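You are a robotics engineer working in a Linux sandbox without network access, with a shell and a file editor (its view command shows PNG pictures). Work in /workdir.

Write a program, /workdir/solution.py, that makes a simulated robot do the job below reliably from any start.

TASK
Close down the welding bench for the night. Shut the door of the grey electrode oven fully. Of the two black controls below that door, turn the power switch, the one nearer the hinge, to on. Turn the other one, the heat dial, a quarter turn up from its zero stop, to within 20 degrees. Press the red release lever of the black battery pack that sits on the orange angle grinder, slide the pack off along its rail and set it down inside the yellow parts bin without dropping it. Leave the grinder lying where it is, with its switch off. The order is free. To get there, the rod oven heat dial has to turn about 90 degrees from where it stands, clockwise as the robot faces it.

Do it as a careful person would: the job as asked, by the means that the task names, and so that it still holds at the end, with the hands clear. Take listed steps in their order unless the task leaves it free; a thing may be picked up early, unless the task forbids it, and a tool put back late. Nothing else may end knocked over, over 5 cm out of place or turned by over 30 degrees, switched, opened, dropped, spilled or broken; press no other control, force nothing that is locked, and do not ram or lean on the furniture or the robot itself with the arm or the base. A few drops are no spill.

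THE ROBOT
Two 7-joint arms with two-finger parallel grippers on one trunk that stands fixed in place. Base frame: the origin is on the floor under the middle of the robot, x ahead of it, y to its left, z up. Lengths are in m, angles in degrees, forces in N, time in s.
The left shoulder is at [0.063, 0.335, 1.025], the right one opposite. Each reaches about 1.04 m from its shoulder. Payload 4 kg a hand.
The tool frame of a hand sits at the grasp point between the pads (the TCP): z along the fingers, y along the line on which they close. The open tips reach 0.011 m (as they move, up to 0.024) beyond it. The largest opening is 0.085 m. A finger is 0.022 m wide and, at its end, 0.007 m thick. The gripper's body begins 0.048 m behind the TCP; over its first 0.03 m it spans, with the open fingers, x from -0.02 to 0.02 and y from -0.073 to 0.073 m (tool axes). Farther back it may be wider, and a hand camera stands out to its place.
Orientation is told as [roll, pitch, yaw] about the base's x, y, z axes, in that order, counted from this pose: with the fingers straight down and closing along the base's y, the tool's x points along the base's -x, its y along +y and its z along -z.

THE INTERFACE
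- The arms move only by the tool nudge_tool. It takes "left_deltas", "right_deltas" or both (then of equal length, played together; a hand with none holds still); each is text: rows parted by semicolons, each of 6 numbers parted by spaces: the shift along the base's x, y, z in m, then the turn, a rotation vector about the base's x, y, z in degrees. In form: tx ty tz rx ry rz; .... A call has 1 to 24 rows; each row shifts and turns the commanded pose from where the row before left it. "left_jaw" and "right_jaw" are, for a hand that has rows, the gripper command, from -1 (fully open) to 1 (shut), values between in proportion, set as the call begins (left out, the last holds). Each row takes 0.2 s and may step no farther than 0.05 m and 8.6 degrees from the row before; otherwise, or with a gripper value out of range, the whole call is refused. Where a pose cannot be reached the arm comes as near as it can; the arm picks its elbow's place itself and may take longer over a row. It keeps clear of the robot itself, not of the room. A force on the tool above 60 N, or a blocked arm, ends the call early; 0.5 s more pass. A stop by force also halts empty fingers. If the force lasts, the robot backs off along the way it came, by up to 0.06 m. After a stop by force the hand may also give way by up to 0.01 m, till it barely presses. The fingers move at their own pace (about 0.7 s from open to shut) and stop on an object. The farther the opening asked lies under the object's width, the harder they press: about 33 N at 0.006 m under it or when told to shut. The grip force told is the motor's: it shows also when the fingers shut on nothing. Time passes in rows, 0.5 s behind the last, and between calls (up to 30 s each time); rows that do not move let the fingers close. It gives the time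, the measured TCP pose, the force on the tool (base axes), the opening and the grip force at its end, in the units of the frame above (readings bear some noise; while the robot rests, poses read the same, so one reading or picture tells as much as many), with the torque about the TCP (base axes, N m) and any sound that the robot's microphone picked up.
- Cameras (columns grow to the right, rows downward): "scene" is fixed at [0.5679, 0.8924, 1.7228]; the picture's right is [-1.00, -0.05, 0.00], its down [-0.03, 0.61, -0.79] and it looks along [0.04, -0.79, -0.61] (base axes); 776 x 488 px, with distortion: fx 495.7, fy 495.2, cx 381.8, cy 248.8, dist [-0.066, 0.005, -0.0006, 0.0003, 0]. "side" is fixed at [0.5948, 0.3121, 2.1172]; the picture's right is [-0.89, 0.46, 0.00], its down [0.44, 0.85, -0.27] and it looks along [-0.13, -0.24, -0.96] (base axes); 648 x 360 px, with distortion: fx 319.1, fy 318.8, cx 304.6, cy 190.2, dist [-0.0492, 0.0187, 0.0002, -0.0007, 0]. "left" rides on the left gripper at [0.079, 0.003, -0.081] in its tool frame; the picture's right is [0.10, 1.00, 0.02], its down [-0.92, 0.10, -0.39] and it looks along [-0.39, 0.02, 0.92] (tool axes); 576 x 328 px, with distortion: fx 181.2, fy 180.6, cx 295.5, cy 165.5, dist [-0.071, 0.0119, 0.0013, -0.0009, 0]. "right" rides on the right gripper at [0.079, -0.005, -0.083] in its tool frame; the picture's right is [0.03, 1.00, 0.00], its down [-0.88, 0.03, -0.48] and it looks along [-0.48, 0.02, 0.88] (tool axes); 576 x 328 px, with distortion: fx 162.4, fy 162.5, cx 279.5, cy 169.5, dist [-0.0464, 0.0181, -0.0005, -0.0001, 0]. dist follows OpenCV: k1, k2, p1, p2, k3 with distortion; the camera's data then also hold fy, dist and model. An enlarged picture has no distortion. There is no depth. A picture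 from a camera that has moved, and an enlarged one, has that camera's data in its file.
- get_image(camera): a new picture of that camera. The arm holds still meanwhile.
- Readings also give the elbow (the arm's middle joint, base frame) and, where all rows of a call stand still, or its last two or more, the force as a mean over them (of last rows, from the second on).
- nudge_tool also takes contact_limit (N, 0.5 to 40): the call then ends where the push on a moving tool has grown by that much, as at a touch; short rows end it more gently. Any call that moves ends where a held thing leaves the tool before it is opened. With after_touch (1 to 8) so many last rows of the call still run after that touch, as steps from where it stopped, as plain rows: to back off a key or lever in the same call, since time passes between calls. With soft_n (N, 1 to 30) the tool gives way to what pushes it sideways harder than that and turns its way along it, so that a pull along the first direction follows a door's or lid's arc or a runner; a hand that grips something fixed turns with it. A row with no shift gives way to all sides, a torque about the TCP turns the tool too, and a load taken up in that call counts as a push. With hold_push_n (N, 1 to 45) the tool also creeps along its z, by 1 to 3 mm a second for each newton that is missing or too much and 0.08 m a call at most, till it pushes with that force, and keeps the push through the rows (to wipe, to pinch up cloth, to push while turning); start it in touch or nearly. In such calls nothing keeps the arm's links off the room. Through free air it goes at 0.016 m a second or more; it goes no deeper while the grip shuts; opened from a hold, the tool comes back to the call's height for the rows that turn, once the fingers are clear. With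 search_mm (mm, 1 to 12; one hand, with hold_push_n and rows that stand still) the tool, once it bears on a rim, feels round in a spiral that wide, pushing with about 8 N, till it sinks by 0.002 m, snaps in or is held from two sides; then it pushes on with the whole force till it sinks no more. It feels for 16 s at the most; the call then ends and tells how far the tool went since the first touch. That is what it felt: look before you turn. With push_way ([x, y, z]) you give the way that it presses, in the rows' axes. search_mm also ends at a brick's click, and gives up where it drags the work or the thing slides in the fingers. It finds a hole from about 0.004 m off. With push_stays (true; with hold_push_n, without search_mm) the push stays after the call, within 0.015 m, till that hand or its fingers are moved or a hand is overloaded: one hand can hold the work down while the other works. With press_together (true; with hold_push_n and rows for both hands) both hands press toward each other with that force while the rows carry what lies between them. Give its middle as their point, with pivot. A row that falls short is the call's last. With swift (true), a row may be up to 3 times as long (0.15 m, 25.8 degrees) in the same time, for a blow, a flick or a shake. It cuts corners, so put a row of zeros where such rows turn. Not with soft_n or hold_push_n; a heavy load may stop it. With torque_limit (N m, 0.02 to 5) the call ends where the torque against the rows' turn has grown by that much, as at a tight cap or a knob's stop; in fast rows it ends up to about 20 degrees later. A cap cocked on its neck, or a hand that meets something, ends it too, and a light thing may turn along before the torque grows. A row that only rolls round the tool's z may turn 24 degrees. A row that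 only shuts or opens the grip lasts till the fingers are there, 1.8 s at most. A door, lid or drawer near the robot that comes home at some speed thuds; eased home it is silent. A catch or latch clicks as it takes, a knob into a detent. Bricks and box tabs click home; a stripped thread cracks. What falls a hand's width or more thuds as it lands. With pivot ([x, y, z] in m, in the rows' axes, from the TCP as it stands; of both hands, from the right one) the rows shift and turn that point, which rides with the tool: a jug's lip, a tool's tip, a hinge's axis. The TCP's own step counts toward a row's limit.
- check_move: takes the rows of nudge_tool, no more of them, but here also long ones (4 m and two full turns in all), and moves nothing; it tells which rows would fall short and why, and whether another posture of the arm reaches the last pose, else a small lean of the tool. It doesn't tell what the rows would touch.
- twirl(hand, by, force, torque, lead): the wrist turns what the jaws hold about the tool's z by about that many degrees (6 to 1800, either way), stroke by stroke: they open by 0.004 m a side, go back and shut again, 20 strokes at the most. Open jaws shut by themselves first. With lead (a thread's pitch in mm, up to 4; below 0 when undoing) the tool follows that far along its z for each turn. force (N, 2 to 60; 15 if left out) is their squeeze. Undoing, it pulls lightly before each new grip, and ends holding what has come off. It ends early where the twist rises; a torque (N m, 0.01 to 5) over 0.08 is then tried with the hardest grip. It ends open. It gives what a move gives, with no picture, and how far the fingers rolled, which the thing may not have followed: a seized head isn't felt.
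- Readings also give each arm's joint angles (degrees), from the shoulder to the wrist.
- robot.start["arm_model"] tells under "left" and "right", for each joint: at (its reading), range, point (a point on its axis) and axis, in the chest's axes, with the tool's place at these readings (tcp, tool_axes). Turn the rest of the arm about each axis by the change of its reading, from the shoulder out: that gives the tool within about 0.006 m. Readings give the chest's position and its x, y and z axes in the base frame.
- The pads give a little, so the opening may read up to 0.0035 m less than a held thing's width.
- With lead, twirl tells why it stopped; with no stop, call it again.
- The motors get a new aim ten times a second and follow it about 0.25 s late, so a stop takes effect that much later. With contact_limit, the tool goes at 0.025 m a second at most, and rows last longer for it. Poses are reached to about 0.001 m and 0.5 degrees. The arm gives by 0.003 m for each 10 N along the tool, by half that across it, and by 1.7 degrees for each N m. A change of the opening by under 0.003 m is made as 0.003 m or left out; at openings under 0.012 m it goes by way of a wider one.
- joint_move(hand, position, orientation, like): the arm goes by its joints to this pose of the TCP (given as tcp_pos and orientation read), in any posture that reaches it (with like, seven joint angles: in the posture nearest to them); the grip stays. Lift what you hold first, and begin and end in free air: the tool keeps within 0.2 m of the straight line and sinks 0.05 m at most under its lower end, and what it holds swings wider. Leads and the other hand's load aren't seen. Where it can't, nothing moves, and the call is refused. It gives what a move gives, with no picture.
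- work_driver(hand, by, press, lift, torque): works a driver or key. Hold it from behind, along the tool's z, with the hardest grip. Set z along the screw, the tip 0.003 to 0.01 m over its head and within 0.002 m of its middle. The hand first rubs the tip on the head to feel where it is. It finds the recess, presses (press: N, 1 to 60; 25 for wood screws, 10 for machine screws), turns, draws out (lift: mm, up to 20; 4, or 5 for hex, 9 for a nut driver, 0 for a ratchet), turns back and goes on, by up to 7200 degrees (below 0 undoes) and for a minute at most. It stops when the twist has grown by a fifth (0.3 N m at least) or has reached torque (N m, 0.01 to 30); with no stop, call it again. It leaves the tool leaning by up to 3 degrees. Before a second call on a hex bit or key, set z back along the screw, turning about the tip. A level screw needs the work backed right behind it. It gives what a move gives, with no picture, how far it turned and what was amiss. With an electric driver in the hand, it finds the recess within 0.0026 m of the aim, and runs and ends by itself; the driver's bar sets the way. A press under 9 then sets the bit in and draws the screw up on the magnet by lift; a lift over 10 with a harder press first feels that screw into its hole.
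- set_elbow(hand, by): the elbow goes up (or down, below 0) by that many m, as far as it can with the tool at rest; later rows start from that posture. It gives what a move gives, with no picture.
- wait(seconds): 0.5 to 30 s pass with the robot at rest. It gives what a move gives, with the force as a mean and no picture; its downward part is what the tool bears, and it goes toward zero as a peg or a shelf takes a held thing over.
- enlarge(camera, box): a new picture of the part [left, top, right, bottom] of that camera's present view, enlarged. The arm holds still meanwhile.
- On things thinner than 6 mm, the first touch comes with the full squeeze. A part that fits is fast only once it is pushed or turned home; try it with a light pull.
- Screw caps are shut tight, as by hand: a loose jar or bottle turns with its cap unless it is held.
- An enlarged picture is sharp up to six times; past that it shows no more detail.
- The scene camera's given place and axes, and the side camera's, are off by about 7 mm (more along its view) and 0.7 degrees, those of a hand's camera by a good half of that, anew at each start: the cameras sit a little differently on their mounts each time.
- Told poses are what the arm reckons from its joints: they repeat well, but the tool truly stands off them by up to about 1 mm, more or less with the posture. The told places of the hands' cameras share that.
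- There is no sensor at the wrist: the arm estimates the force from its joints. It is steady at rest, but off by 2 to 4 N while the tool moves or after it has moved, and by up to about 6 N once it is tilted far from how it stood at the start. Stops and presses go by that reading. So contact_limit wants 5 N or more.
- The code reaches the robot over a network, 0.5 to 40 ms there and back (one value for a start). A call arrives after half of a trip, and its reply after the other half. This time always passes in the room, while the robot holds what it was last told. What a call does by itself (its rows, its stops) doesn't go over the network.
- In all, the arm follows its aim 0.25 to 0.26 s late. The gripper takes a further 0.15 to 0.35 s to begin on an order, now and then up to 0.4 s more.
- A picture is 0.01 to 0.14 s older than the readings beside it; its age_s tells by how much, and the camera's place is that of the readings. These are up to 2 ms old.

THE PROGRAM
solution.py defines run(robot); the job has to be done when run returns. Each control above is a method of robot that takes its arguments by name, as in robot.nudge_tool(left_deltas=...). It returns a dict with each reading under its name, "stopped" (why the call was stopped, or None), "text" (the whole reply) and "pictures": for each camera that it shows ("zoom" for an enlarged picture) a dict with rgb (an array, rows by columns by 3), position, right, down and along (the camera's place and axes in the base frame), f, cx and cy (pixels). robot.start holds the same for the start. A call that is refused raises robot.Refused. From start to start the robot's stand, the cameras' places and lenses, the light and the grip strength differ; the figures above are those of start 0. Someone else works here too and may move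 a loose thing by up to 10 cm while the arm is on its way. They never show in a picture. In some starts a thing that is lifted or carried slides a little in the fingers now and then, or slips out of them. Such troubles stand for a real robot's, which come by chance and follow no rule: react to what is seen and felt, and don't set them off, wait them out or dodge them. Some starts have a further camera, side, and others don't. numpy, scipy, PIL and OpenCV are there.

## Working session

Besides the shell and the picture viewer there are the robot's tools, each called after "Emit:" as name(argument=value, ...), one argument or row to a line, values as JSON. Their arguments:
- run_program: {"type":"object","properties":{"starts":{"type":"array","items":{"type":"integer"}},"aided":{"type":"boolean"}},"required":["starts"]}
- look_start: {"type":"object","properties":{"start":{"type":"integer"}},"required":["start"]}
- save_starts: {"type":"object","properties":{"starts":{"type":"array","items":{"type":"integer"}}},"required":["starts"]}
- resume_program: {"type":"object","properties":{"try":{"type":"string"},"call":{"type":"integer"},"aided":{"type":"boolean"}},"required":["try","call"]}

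Start 0 reads:
time: 0.0
left_tcp_pos: [0.3405, 0.1606, 1.2348]
left_orientation: [0.0, 0.0, -0.1]
left_wrist_force: [0.0, 0.0, 0.0]
left_torque: [0.0, 0.0, 0.0]
left_finger_gap: 0.0851
left_grip_force: 0.0
left_joint angles: [31.6, 4.0, 0.8, 67.5, 0.0, 108.5, 149.3]
left_elbow: [0.0879, 0.319, 1.4449]
right_tcp_pos: [0.3495, -0.1395, 1.2348]
right_orientation: [0.0, 0.0, 0.1]
right_wrist_force: [0.0, 0.0, 0.0]
right_torque: [0.0, 0.0, 0.0]
right_finger_gap: 0.0851
right_grip_force: 0.0
right_joint angles: [32.2, 6.8, -1.2, 64.4, 0.2, 108.9, 146.8]
right_elbow: [0.1051, -0.308, 1.443]
chest position: [-0.0001, 0.0002, 1.025]
chest axes: [[1.0, 0.0, 0.0], [0.0, 1.0, 0.0], [0.0, 0.0, 1.0]]
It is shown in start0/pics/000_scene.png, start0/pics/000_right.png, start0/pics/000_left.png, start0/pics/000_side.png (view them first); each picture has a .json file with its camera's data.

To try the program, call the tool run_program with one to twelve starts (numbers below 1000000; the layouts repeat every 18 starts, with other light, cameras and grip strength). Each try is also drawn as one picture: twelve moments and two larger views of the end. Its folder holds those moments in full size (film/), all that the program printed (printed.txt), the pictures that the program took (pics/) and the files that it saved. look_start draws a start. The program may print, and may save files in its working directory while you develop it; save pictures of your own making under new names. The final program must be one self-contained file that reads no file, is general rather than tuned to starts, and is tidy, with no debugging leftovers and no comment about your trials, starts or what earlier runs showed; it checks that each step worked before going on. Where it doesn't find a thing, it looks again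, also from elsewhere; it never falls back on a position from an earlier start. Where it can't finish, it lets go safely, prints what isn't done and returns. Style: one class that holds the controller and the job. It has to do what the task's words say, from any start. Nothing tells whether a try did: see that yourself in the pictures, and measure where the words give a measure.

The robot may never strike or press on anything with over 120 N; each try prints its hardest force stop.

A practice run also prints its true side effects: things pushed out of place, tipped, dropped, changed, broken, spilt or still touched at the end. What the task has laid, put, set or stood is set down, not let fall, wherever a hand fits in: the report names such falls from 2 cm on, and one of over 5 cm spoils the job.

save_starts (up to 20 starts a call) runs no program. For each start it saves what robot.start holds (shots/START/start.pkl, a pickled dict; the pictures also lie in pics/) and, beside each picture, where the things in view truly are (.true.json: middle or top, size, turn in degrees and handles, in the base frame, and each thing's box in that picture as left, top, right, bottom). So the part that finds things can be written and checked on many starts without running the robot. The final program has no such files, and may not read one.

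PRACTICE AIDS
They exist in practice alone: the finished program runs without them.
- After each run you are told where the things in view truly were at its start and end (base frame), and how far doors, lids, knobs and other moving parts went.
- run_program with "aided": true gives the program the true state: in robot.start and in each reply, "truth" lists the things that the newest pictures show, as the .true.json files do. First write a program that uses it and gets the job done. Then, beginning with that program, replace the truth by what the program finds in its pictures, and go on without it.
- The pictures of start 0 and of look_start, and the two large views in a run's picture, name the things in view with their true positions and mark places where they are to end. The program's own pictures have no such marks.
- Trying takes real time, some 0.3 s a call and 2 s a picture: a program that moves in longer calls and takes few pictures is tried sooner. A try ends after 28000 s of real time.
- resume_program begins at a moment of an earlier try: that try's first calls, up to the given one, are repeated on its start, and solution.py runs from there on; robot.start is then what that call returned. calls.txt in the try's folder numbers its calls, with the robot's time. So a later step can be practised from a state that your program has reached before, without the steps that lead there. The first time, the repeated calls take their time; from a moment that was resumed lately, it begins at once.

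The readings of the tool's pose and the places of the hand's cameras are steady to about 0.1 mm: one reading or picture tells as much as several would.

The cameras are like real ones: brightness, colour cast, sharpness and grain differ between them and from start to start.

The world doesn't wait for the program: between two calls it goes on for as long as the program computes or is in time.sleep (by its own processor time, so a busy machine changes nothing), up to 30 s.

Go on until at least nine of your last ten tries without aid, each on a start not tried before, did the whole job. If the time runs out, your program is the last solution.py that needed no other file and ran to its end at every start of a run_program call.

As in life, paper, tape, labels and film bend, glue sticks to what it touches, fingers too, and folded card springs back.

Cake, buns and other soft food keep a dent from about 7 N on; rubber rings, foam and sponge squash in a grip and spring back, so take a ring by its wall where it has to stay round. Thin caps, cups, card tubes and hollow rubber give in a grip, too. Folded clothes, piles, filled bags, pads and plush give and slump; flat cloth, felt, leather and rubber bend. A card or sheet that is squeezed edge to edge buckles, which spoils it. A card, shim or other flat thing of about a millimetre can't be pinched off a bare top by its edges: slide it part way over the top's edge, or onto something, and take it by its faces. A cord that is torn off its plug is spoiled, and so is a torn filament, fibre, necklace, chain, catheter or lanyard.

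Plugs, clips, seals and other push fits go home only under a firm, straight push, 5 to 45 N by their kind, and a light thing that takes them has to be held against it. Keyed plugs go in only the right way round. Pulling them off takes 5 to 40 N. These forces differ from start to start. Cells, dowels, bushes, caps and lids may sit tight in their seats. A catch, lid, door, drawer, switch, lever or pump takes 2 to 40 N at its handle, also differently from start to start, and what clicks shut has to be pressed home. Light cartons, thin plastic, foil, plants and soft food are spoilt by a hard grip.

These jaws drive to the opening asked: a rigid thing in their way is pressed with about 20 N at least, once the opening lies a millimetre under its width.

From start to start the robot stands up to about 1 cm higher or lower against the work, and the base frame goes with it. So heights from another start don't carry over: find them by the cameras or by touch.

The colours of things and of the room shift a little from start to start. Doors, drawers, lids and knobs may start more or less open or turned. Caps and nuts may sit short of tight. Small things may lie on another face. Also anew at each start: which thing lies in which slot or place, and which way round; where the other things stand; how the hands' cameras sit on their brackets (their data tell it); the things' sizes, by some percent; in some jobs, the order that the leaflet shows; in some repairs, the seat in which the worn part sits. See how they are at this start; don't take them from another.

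```bash
cd /workdir; ls -laR . | head -50; cat start0/pics/*.json; nproc; free -g; python3 -c "import cv2, scipy, numpy; print(cv2.__version__, scipy.__version__, numpy.__version__)"; pip list 2>/dev/null
```

```text
.:
total 16
drwxr-xr-x  4 agent agent 4096 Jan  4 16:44 .
drwxr-xr-x 22 root  root  4096 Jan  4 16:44 ..
drwxr-xr-x  2 agent agent 4096 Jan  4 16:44 pics
drwxr-xr-x  3 agent agent 4096 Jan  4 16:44 start0

./pics:
total 8
drwxr-xr-x 2 agent agent 4096 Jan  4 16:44 .
drwxr-xr-x 4 agent agent 4096 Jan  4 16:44 ..

./start0:
total 12
drwxr-xr-x 3 agent agent 4096 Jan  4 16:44 .
drwxr-xr-x 4 agent agent 4096 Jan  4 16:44 ..
drwxr-xr-x 2 agent agent 4096 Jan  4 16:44 pics

./start0/pics:
total 1392
drwxr-xr-x 2 agent agent   4096 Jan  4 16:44 .
drwxr-xr-x 3 agent agent   4096 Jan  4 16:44 ..
-rw-r--r-- 1 agent agent    275 Jan  1  1970 000_left.json
-rw-r--r-- 1 agent agent 244685 Jan  1  1970 000_left.png
-rw-r--r-- 1 agent agent    279 Jan  1  1970 000_right.json
-rw-r--r-- 1 agent agent 247452 Jan  1  1970 000_right.png
-rw-r--r-- 1 agent agent    275 Jan  1  1970 000_scene.json
-rw-r--r-- 1 agent agent 541250 Jan  1  1970 000_scene.png
-rw-r--r-- 1 agent agent    276 Jan  1  1970 000_side.json
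-rw-r--r-- 1 agent agent 358060 Jan  1  1970 000_side.png
{"position": [0.261, 0.164, 1.3154], "right": [-0.0972, 0.9951, -0.0188], "down": [0.9169, 0.0969, 0.3873], "along": [0.3873, 0.0204, -0.9217], "f": 181.2, "cx": 295.5, "cy": 165.5, "fy": 180.6, "dist": [-0.071, 0.0119, 0.0013, -0.0009, 0], "model": "radial", "age_s": 0.084}{"position": [0.2704, -0.1442, 1.3188], "right": [-0.0333, 0.9995, 0.0014], "down": [0.8754, 0.0286, 0.4826], "along": [0.4822, 0.0173, -0.8759], "f": 162.4, "cx": 279.5, "cy": 169.5, "fy": 162.5, "dist": [-0.0464, 0.0181, -0.0005, -0.0001, 0], "model": "radial", "age_s": 0.086}{"position": [0.5679, 0.8924, 1.7228], "right": [-0.9986, -0.0523, 0.0], "down": [-0.0319, 0.6095, -0.7921], "along": [0.0414, -0.791, -0.6104], "f": 495.7, "cx": 381.8, "cy": 248.8, "fy": 495.2, "dist": [-0.066, 0.005, -0.0006, 0.0003, 0], "model": "radial", "age_s": 0.081}{"position": [0.5948, 0.3121, 2.1172], "right": [-0.8871, 0.4616, 0.0], "down": [0.4438, 0.853, -0.2748], "along": [-0.1268, -0.2438, -0.9615], "f": 319.1, "cx": 304.6, "cy": 190.2, "fy": 318.8, "dist": [-0.0492, 0.0187, 0.0002, -0.0007, 0], "model": "radial", "age_s": 0.088}2
               total        used        free      shared  buff/cache   available
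Mem:               3           0           3           0           0           3
Swap:              0           0           0
4.12.0 1.16.1 2.3.5
```

View /workdir/start0/pics/000_scene.png

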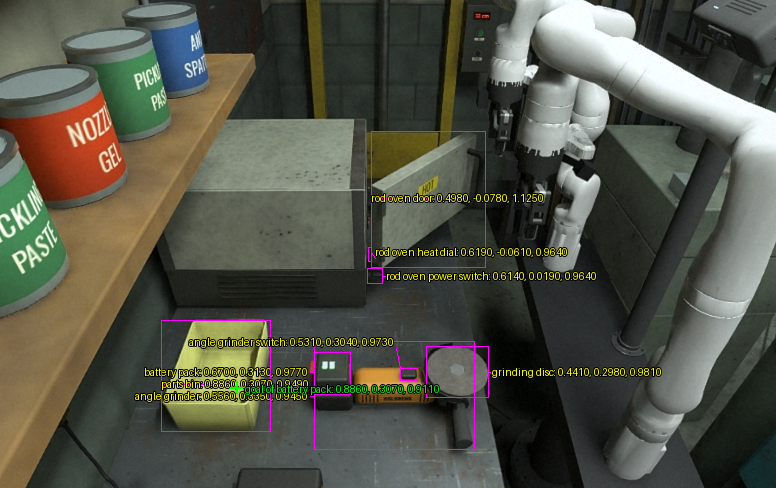

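View /workdir/start0/pics/000_side.png

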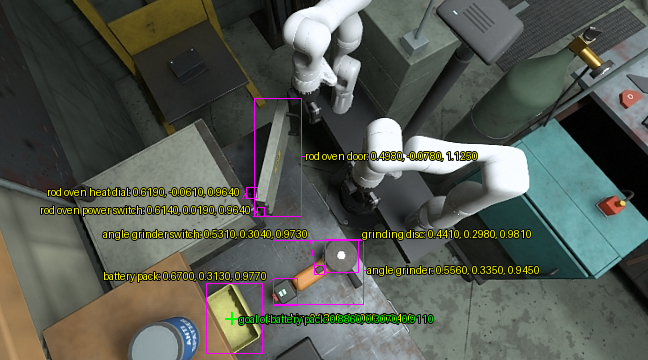

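View /workdir/start0/pics/000_left.png

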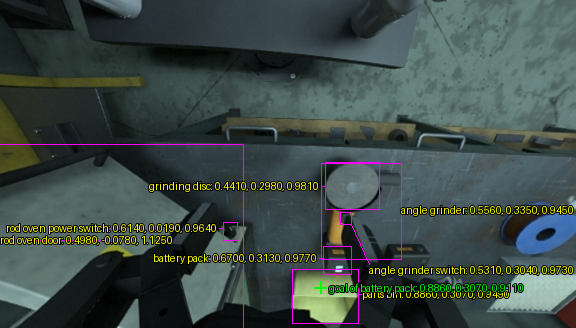

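View /workdir/start0/pics/000_right.png

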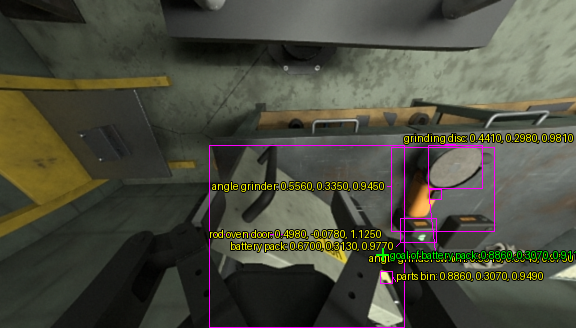

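Emit:
save_starts(
  starts=[0,1,2,3,4,5,6,7,8,9,10,11,12,13,14,15,16,17,18,19],
)

```text
shots/0: start.pkl, pics/000_scene.true.json, pics/000_right.true.json, pics/000_left.true.json, pics/000_side.true.json
shots/1: start.pkl, pics/000_scene.true.json, pics/000_right.true.json, pics/000_left.true.json, pics/000_side.true.json
shots/2: start.pkl, pics/000_scene.true.json, pics/000_right.true.json, pics/000_left.true.json, pics/000_side.true.json
shots/3: start.pkl, pics/000_scene.true.json, pics/000_right.true.json, pics/000_left.true.json, pics/000_side.true.json
shots/4: start.pkl, pics/000_scene.true.json, pics/000_right.true.json, pics/000_left.true.json, pics/000_side.true.json
shots/5: start.pkl, pics/000_scene.true.json, pics/000_right.true.json, pics/000_left.true.json, pics/000_side.true.json
shots/6: start.pkl, pics/000_scene.true.json, pics/000_right.true.json, pics/000_left.true.json, pics/000_side.true.json
shots/7: start.pkl, pics/000_scene.true.json, pics/000_right.true.json, pics/000_left.true.json, pics/000_side.true.json
shots/8: start.pkl, pics/000_scene.true.json, pics/000_right.true.json, pics/000_left.true.json, pics/000_side.true.json
shots/9: start.pkl, pics/000_scene.true.json, pics/000_right.true.json, pics/000_left.true.json, pics/000_side.true.json
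shots/10: start.pkl, pics/000_scene.true.json, pics/000_right.true.json, pics/000_left.true.json, pics/000_side.true.json
shots/11: start.pkl, pics/000_scene.true.json, pics/000_right.true.json, pics/000_left.true.json, pics/000_side.true.json
shots/12: start.pkl, pics/000_scene.true.json, pics/000_right.true.json, pics/000_left.true.json, pics/000_side.true.json
shots/13: start.pkl, pics/000_scene.true.json, pics/000_right.true.json, pics/000_left.true.json, pics/000_side.true.json
shots/14: start.pkl, pics/000_scene.true.json, pics/000_right.true.json, pics/000_left.true.json, pics/000_side.true.json
shots/15: start.pkl, pics/000_scene.true.json, pics/000_right.true.json, pics/000_left.true.json, pics/000_side.true.json
shots/16: start.pkl, pics/000_scene.true.json, pics/000_right.true.json, pics/000_left.true.json, pics/000_side.true.json
shots/17: start.pkl, pics/000_scene.true.json, pics/000_right.true.json, pics/000_left.true.json, pics/000_side.true.json
shots/18: start.pkl, pics/000_scene.true.json, pics/000_right.true.json, pics/000_left.true.json, pics/000_side.true.json
shots/19: start.pkl, pics/000_scene.true.json, pics/000_right.true.json, pics/000_left.true.json, pics/000_side.true.json
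```

```bash
cd /workdir; ls shots/0 shots/0/pics; cat shots/0/pics/000_scene.true.json; echo; python3 -c "
import pickle
s=pickle.load(open('shots/0/start.pkl','rb'))
for k,v in s.items():
    if k=='pictures':
        for c,p in v.items(): print(c,{a:(b if a!='rgb' else b.shape) for a,b in p.items()})
    else: print(k,':',v)
"
```

```text
shots/0:
pics
start.pkl

shots/0/pics:
000_left.json
000_left.png
000_left.true.json
000_right.json
000_right.png
000_right.true.json
000_scene.json
000_scene.png
000_scene.true.json
000_side.json
000_side.png
000_side.true.json
{"time_s": 0.0, "things": [{"name": "rod oven door", "centre": [0.498, -0.078, 1.125], "handles": [[0.372, -0.148, 1.125]], "moves": "turns", "axis": [0.0, 0.0, -1.0], "pivot": [0.592, 0.067, 1.125], "now": 41.9, "shut_open": [0.0, 110.0], "box": [371, 131, 485, 267]}, {"name": "rod oven power switch", "centre": [0.614, 0.019, 0.964], "handles": [[0.606, 0.018, 0.964]], "moves": "turns", "axis": [1.0, 0.07, 0.0], "pivot": [0.63, 0.02, 0.964], "now": -0.0, "shut_open": [0.0, 90.0], "box": [367, 268, 382, 283]}, {"name": "rod oven heat dial", "centre": [0.619, -0.061, 0.964], "handles": [[0.611, -0.062, 0.964]], "moves": "turns", "axis": [1.0, 0.07, 0.0], "pivot": [0.635, -0.06, 0.964], "now": -0.0, "shut_open": [0.0, 120.0], "box": [368, 247, 371, 261]}, {"name": "angle grinder", "centre": [0.556, 0.335, 0.945], "size": [0.295, 0.191, 0.082], "yaw": -176.0, "tilt": 0, "foot_top_z": [0.904, 0.986], "box": [314, 341, 474, 449]}, {"name": "battery pack", "centre": [0.67, 0.313, 0.977], "size": [0.062, 0.068, 0.045], "yaw": -176.0, "tilt": 0, "foot_top_z": [0.954, 0.999], "box": [314, 352, 350, 394]}, {"name": "parts bin", "centre": [0.886, 0.307, 0.949], "size": [0.15, 0.2, 0.09], "yaw": -176.0, "tilt": 0, "foot_top_z":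 [0.904, 0.994], "box": [161, 320, 270, 431]}, {"name": "grinding disc", "centre": [0.441, 0.298, 0.981], "moves": "turns", "axis": [0.0, 0.0, 1.0], "pivot": [0.441, 0.298, 0.981], "now": 0.0, "shut_open": [0.0, 360.0], "box": [426, 346, 488, 397]}, {"name": "angle grinder switch", "centre": [0.531, 0.304, 0.973], "handles": [[0.531, 0.304, 0.974]], "moves": "slides", "axis": [-1.0, -0.07, 0.0], "now": 0.0, "shut_open": [0.0, 0.012], "box": [400, 368, 417, 380]}]}
stopped : None
text : time: 0.0
left_tcp_pos: [0.3405, 0.1606, 1.2348]
left_orientation: [0.0, 0.0, -0.1]
left_wrist_force: [0.0, 0.0, 0.0]
left_torque: [0.0, 0.0, 0.0]
left_finger_gap: 0.0851
left_grip_force: 0.0
left_joint angles: [31.6, 4.0, 0.8, 67.5, 0.0, 108.5, 149.3]
left_elbow: [0.0879, 0.319, 1.4449]
right_tcp_pos: [0.3495, -0.1395, 1.2348]
right_orientation: [0.0, 0.0, 0.1]
right_wrist_force: [0.0, 0.0, 0.0]
right_torque: [0.0, 0.0, 0.0]
right_finger_gap: 0.0851
right_grip_force: 0.0
right_joint angles: [32.2, 6.8, -1.2, 64.4, 0.2, 108.9, 146.8]
right_elbow: [0.1051, -0.308, 1.443]
chest position: [-0.0001, 0.0002, 1.025]
chest axes: [[1.0, 0.0, 0.0], [0.0, 1.0, 0.0], [0.0, 0.0, 1.0]]
time : 0.0
left_tcp_pos : [0.3405, 0.1606, 1.2348]
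left_orientation : [0.0, 0.0, -0.1]
left_wrist_force : [0.0, 0.0, 0.0]
left_torque : [0.0, 0.0, 0.0]
left_finger_gap : 0.0851
left_grip_force : 0.0
left_joint angles : [31.6, 4.0, 0.8, 67.5, 0.0, 108.5, 149.3]
left_elbow : [0.0879, 0.319, 1.4449]
right_tcp_pos : [0.3495, -0.1395, 1.2348]
right_orientation : [0.0, 0.0, 0.1]
right_wrist_force : [0.0, 0.0, 0.0]
right_torque : [0.0, 0.0, 0.0]
right_finger_gap : 0.0851
right_grip_force : 0.0
right_joint angles : [32.2, 6.8, -1.2, 64.4, 0.2, 108.9, 146.8]
right_elbow : [0.1051, -0.308, 1.443]
chest position : [-0.0001, 0.0002, 1.025]
chest axes : [[1.0, 0.0, 0.0], [0.0, 1.0, 0.0], [0.0, 0.0, 1.0]]
scene {'position': array([0.5679, 0.8924, 1.7228]), 'right': array([-0.9986, -0.0523,  0.    ]), 'down': array([-0.0319,  0.6095, -0.7921]), 'along': array([ 0.0414, -0.791 , -0.6104]), 'f': 495.7, 'cx': 381.8, 'cy': 248.8, 'fy': 495.2, 'dist': array([-0.066 ,  0.005 , -0.0006,  0.0003,  0.    ]), 'model': 'radial', 'age_s': 0.081, 'rgb': (488, 776, 3)}
right {'position': array([ 0.2704, -0.1442,  1.3188]), 'right': array([-0.0333,  0.9995,  0.0014]), 'down': array([0.8754, 0.0286, 0.4826]), 'along': array([ 0.4822,  0.0173, -0.8759]), 'f': 162.4, 'cx': 279.5, 'cy': 169.5, 'fy': 162.5, 'dist': array([-0.0464,  0.0181, -0.0005, -0.0001,  0.    ]), 'model': 'radial', 'age_s': 0.086, 'rgb': (328, 576, 3)}
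left {'position': array([0.261 , 0.164 , 1.3154]), 'right': array([-0.0972,  0.9951, -0.0188]), 'down': array([0.9169, 0.0969, 0.3873]), 'along': array([ 0.3873,  0.0204, -0.9217]), 'f': 181.2, 'cx': 295.5, 'cy': 165.5, 'fy': 180.6, 'dist': array([-0.071 ,  0.0119,  0.0013, -0.0009,  0.    ]), 'model': 'radial', 'age_s': 0.084, 'rgb': (328, 576, 3)}
side {'position': array([0.5948, 0.3121, 2.1172]), 'right': array([-0.8871,  0.4616,  0.    ]), 'down': array([ 0.4438,  0.853 , -0.2748]), 'along': array([-0.1268, -0.2438, -0.9615]), 'f': 319.1, 'cx': 304.6, 'cy': 190.2, 'fy': 318.8, 'dist': array([-0.0492,  0.0187,  0.0002, -0.0007,  0.    ]), 'model': 'radial', 'age_s': 0.088, 'rgb': (360, 648, 3)}
arm_model : {'left': {'at': [31.63, 3.98, 0.8, 67.55, -0.05, 108.46, 149.27], 'range': [[-175.0, 175.0], [-126.0, 126.0], [-175.0, 175.0], [2.0, 145.0], [-175.0, 175.0], [-117.0, 117.0], [-175.0, 175.0]], 'point': [[0.06, 0.33, -0.1284], [0.0628, 0.3346, 0.0], [0.0786, 0.3323, 0.2099], [0.0878, 0.3192, 0.4197], [0.2542, 0.2124, 0.4858], [0.3404, 0.1607, 0.5193], [0.3403, 0.1605, 0.3519]], 'axis': [[0.0, 0.0, -1.0], [0.5245, 0.8514, 0.0], [0.0591, -0.0364, 0.9976], [0.5125, 0.8587, 0.001], [0.8143, -0.4864, 0.3169], [0.5128, 0.8585, 0.0002], [0.0003, 0.0, -1.0]], 'slides': [False, False, False, False, False, False, False], 'tcp': [0.3404, 0.1605, 0.2098], 'tool_axes': [[-1.0, 0.0021, -0.0003], [0.0021, 1.0, 0.0], [0.0003, 0.0, -1.0]]}, 'right': {'at': [32.16, 6.76, -1.22, 64.36, 0.18, 108.91, 146.83], 'range': [[-175.0, 175.0], [-126.0, 126.0], [-175.0, 175.0], [2.0, 145.0], [-175.0, 175.0], [-117.0, 117.0], [-175.0, 175.0]], 'point': [[0.06, -0.33, -0.1284], [0.0629, -0.3346, 0.0], [0.0872, -0.3268, 0.2089], [0.1047, -0.3083, 0.4178], [0.266, -0.1946, 0.4853], [0.3496, -0.1394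, 0.5196], [0.3495, -0.1393, 0.3521]], 'axis': [[0.0, 0.0, 1.0], [-0.5322, 0.8466, 0.0], [-0.0997, -0.0627, -0.993], [-0.5501, 0.8351, 0.0025], [-0.7907, -0.5198, -0.3235], [-0.5492, 0.8357, -0.0004], [0.0002, 0.0007, 1.0]], 'slides': [False, False, False, False, False, False, False], 'tcp': [0.3495, -0.1394, 0.2101], 'tool_axes': [[-1.0, -0.0026, 0.0002], [-0.0026, 1.0, -0.0007], [-0.0002, -0.0007, -1.0]]}}
```

```bash
cd /workdir; mkdir -p tmp; cat > mont.py <<'E'
import cv2, numpy as np, sys
def mont(ims, cols, out, labels=None, size=None):
    if size is None: size=(max(i.shape[1] for i in ims),max(i.shape[0] for i in ims))
    w,h=size
    rows=(len(ims)+cols-1)//cols
    M=np.zeros((rows*h,cols*w,3),np.uint8)
    for k,im in enumerate(ims):
        if im.ndim==2: im=cv2.cvtColor(im,cv2.COLOR_GRAY2BGR)
        s=min(w/im.shape[1],h/im.shape[0])
        im=cv2.resize(im,(int(im.shape[1]*s),int(im.shape[0]*s)),interpolation=cv2.INTER_AREA if s<1 else cv2.INTER_CUBIC).copy()
        if labels: cv2.putText(im,str(labels[k]),(5,20),0,0.6,(0,255,255),2)
        M[k//cols*h:k//cols*h+im.shape[0],k%cols*w:k%cols*w+im.shape[1]]=im
    cv2.imwrite(out,M)
if __name__=='__main__':
    out=sys.argv[1]; cols=int(sys.argv[2]); fs=sys.argv[3:]
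    ims=[cv2.imread(f) for f in fs]
    w=1900//cols
    mont(ims,cols,out,[f.split('/')[-1] for f in fs],(w,int(w*max(i.shape[0]/i.shape[1] for i in ims))))
E
python3 -c "
from mont import *
import json,pickle
for a in (0,9):
    mont([cv2.imread(f'shots/{i}/pics/000_scene.png') for i in range(a,a+9)],3,f'tmp/m{a}.png',list(range(a,a+9)),(660,415))
for i in range(20):
    s=pickle.load(open(f'shots/{i}/start.pkl','rb'))
    print(i,list(s['pictures']),s['pictures']['scene']['position'],s['pictures']['scene']['rgb'].shape,s['pictures']['scene']['f'],s['pictures']['left']['rgb'].shape,s['pictures']['left']['f'],s['left_tcp_pos'],s['right_tcp_pos'],s['chest position'])
"
```

```text
0 ['scene', 'right', 'left', 'side'] [0.5679 0.8924 1.7228] (488, 776, 3) 495.7 (328, 576, 3) 181.2 [0.3405, 0.1606, 1.2348] [0.3495, -0.1395, 1.2348] [-0.0001, 0.0002, 1.025]
1 ['scene', 'right', 'left', 'side'] [0.4948 0.6075 1.93  ] (488, 776, 3) 457.3 (328, 576, 3) 279.6 [0.3467, 0.1462, 1.2324] [0.3246, -0.1903, 1.2322] [0.0, -0.0001, 1.0248]
2 ['scene', 'right', 'left', 'side'] [ 0.2887 -0.5571  1.9146] (488, 776, 3) 607.6 (328, 576, 3) 192.7 [0.3477, 0.1425, 1.2233] [0.3271, -0.1873, 1.2229] [-0.0, -0.0001, 1.0247]
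3 ['scene', 'right', 'left', 'side'] [0.2404 1.6346 1.9768] (488, 776, 3) 632.2 (328, 576, 3) 170.5 [0.3171, 0.2031, 1.2548] [0.3681, -0.079, 1.2305] [0.0, -0.0002, 1.0247]
4 ['scene', 'right', 'left', 'side'] [0.6479 0.7601 1.7895] (488, 776, 3) 470.9 (328, 576, 3) 174.1 [0.3461, 0.1447, 1.2363] [0.3435, -0.1533, 1.2364] [-0.0, -0.0002, 1.0247]
5 ['scene', 'right', 'left', 'side'] [0.6792 0.8663 1.7469] (488, 776, 3) 480.9 (328, 576, 3) 183.7 [0.3344, 0.1725, 1.2282] [0.3645, -0.091, 1.2528] [0.0001, -0.0, 1.0249]
6 ['scene', 'right', 'left', 'side'] [0.6804 0.6718 1.9244] (488, 776, 3) 437.0 (328, 576, 3) 174.5 [0.314, 0.2073, 1.2535] [0.3473, -0.1446, 1.2279] [0.0, -0.0001, 1.0246]
7 ['scene', 'right', 'left', 'side'] [0.7015 0.6083 1.8515] (488, 776, 3) 462.5 (328, 576, 3) 166.4 [0.3575, 0.1183, 1.2365] [0.3119, -0.2107, 1.264] [-0.0001, -0.0002, 1.0248]
8 ['scene', 'right', 'left', 'side'] [0.4658 1.0417 2.079 ] (488, 776, 3) 613.6 (328, 576, 3) 150.3 [0.3361, 0.1686, 1.2403] [0.3607, -0.1079, 1.2404] [0.0, -0.0001, 1.0251]
9 ['scene', 'right', 'left', 'side'] [0.7365 0.7434 1.7999] (488, 776, 3) 464.3 (328, 576, 3) 180.0 [0.3351, 0.1714, 1.2239] [0.3449, -0.15, 1.2236] [-0.0001, 0.0002, 1.0248]
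10 ['scene', 'right', 'left', 'side'] [0.5431 0.948  1.651 ] (488, 776, 3) 506.4 (328, 576, 3) 185.5 [0.3076, 0.2172, 1.2211] [0.3652, -0.0897, 1.2218] [0.0, -0.0001, 1.0249]
11 ['scene', 'right', 'left', 'side'] [0.3952 0.8303 1.7484] (488, 776, 3) 554.3 (328, 576, 3) 156.7 [0.3189, 0.1999, 1.2285] [0.3624, -0.0987, 1.228] [0.0001, -0.0, 1.0248]
12 ['scene', 'right', 'left', 'side'] [0.525  1.301  2.3381] (488, 776, 3) 613.6 (328, 576, 3) 202.2 [0.3411, 0.159, 1.2306] [0.3467, -0.1469, 1.2306] [-0.0, -0.0001, 1.0247]
13 ['scene', 'right', 'left', 'side'] [0.6137 0.6894 1.8735] (488, 776, 3) 495.8 (328, 576, 3) 168.0 [0.3598, 0.1121, 1.2386] [0.3321, -0.1773, 1.239] [0.0001, 0.0, 1.0248]
14 ['scene', 'right', 'left', 'side'] [0.3897 1.1499 2.0002] (488, 776, 3) 638.6 (328, 576, 3) 162.1 [0.3104, 0.2127, 1.24] [0.3588, -0.1123, 1.2401] [0.0, 0.0001, 1.025]
15 ['scene', 'right', 'left', 'side'] [0.4436 0.6911 1.9028] (488, 776, 3) 493.1 (328, 576, 3) 253.0 [0.3441, 0.1531, 1.2393] [0.3591, -0.1128, 1.2394] [-0.0001, 0.0, 1.0249]
16 ['scene', 'right', 'left', 'side'] [0.659  0.8248 1.711 ] (488, 776, 3) 533.4 (328, 576, 3) 168.9 [0.3297, 0.1802, 1.2272] [0.3338, -0.1746, 1.2277] [0.0001, 0.0001, 1.0247]
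17 ['scene', 'right', 'left', 'side'] [0.5208 0.8147 1.7539] (488, 776, 3) 506.0 (328, 576, 3) 180.1 [0.3441, 0.1515, 1.2216] [0.3387, -0.1644, 1.2675] [-0.0002, -0.0, 1.0249]
18 ['scene', 'right', 'left', 'side'] [0.3204 0.764  1.8332] (488, 776, 3) 517.8 (328, 576, 3) 166.6 [0.3227, 0.1934, 1.2346] [0.3644, -0.0937, 1.2348] [0.0, -0.0001, 1.0249]
19 ['scene', 'right', 'left', 'side'] [0.4649 0.7102 1.8369] (488, 776, 3) 515.7 (328, 576, 3) 159.4 [0.3484, 0.1413, 1.2324] [0.3422, -0.155, 1.232] [0.0001, 0.0002, 1.0249]
```

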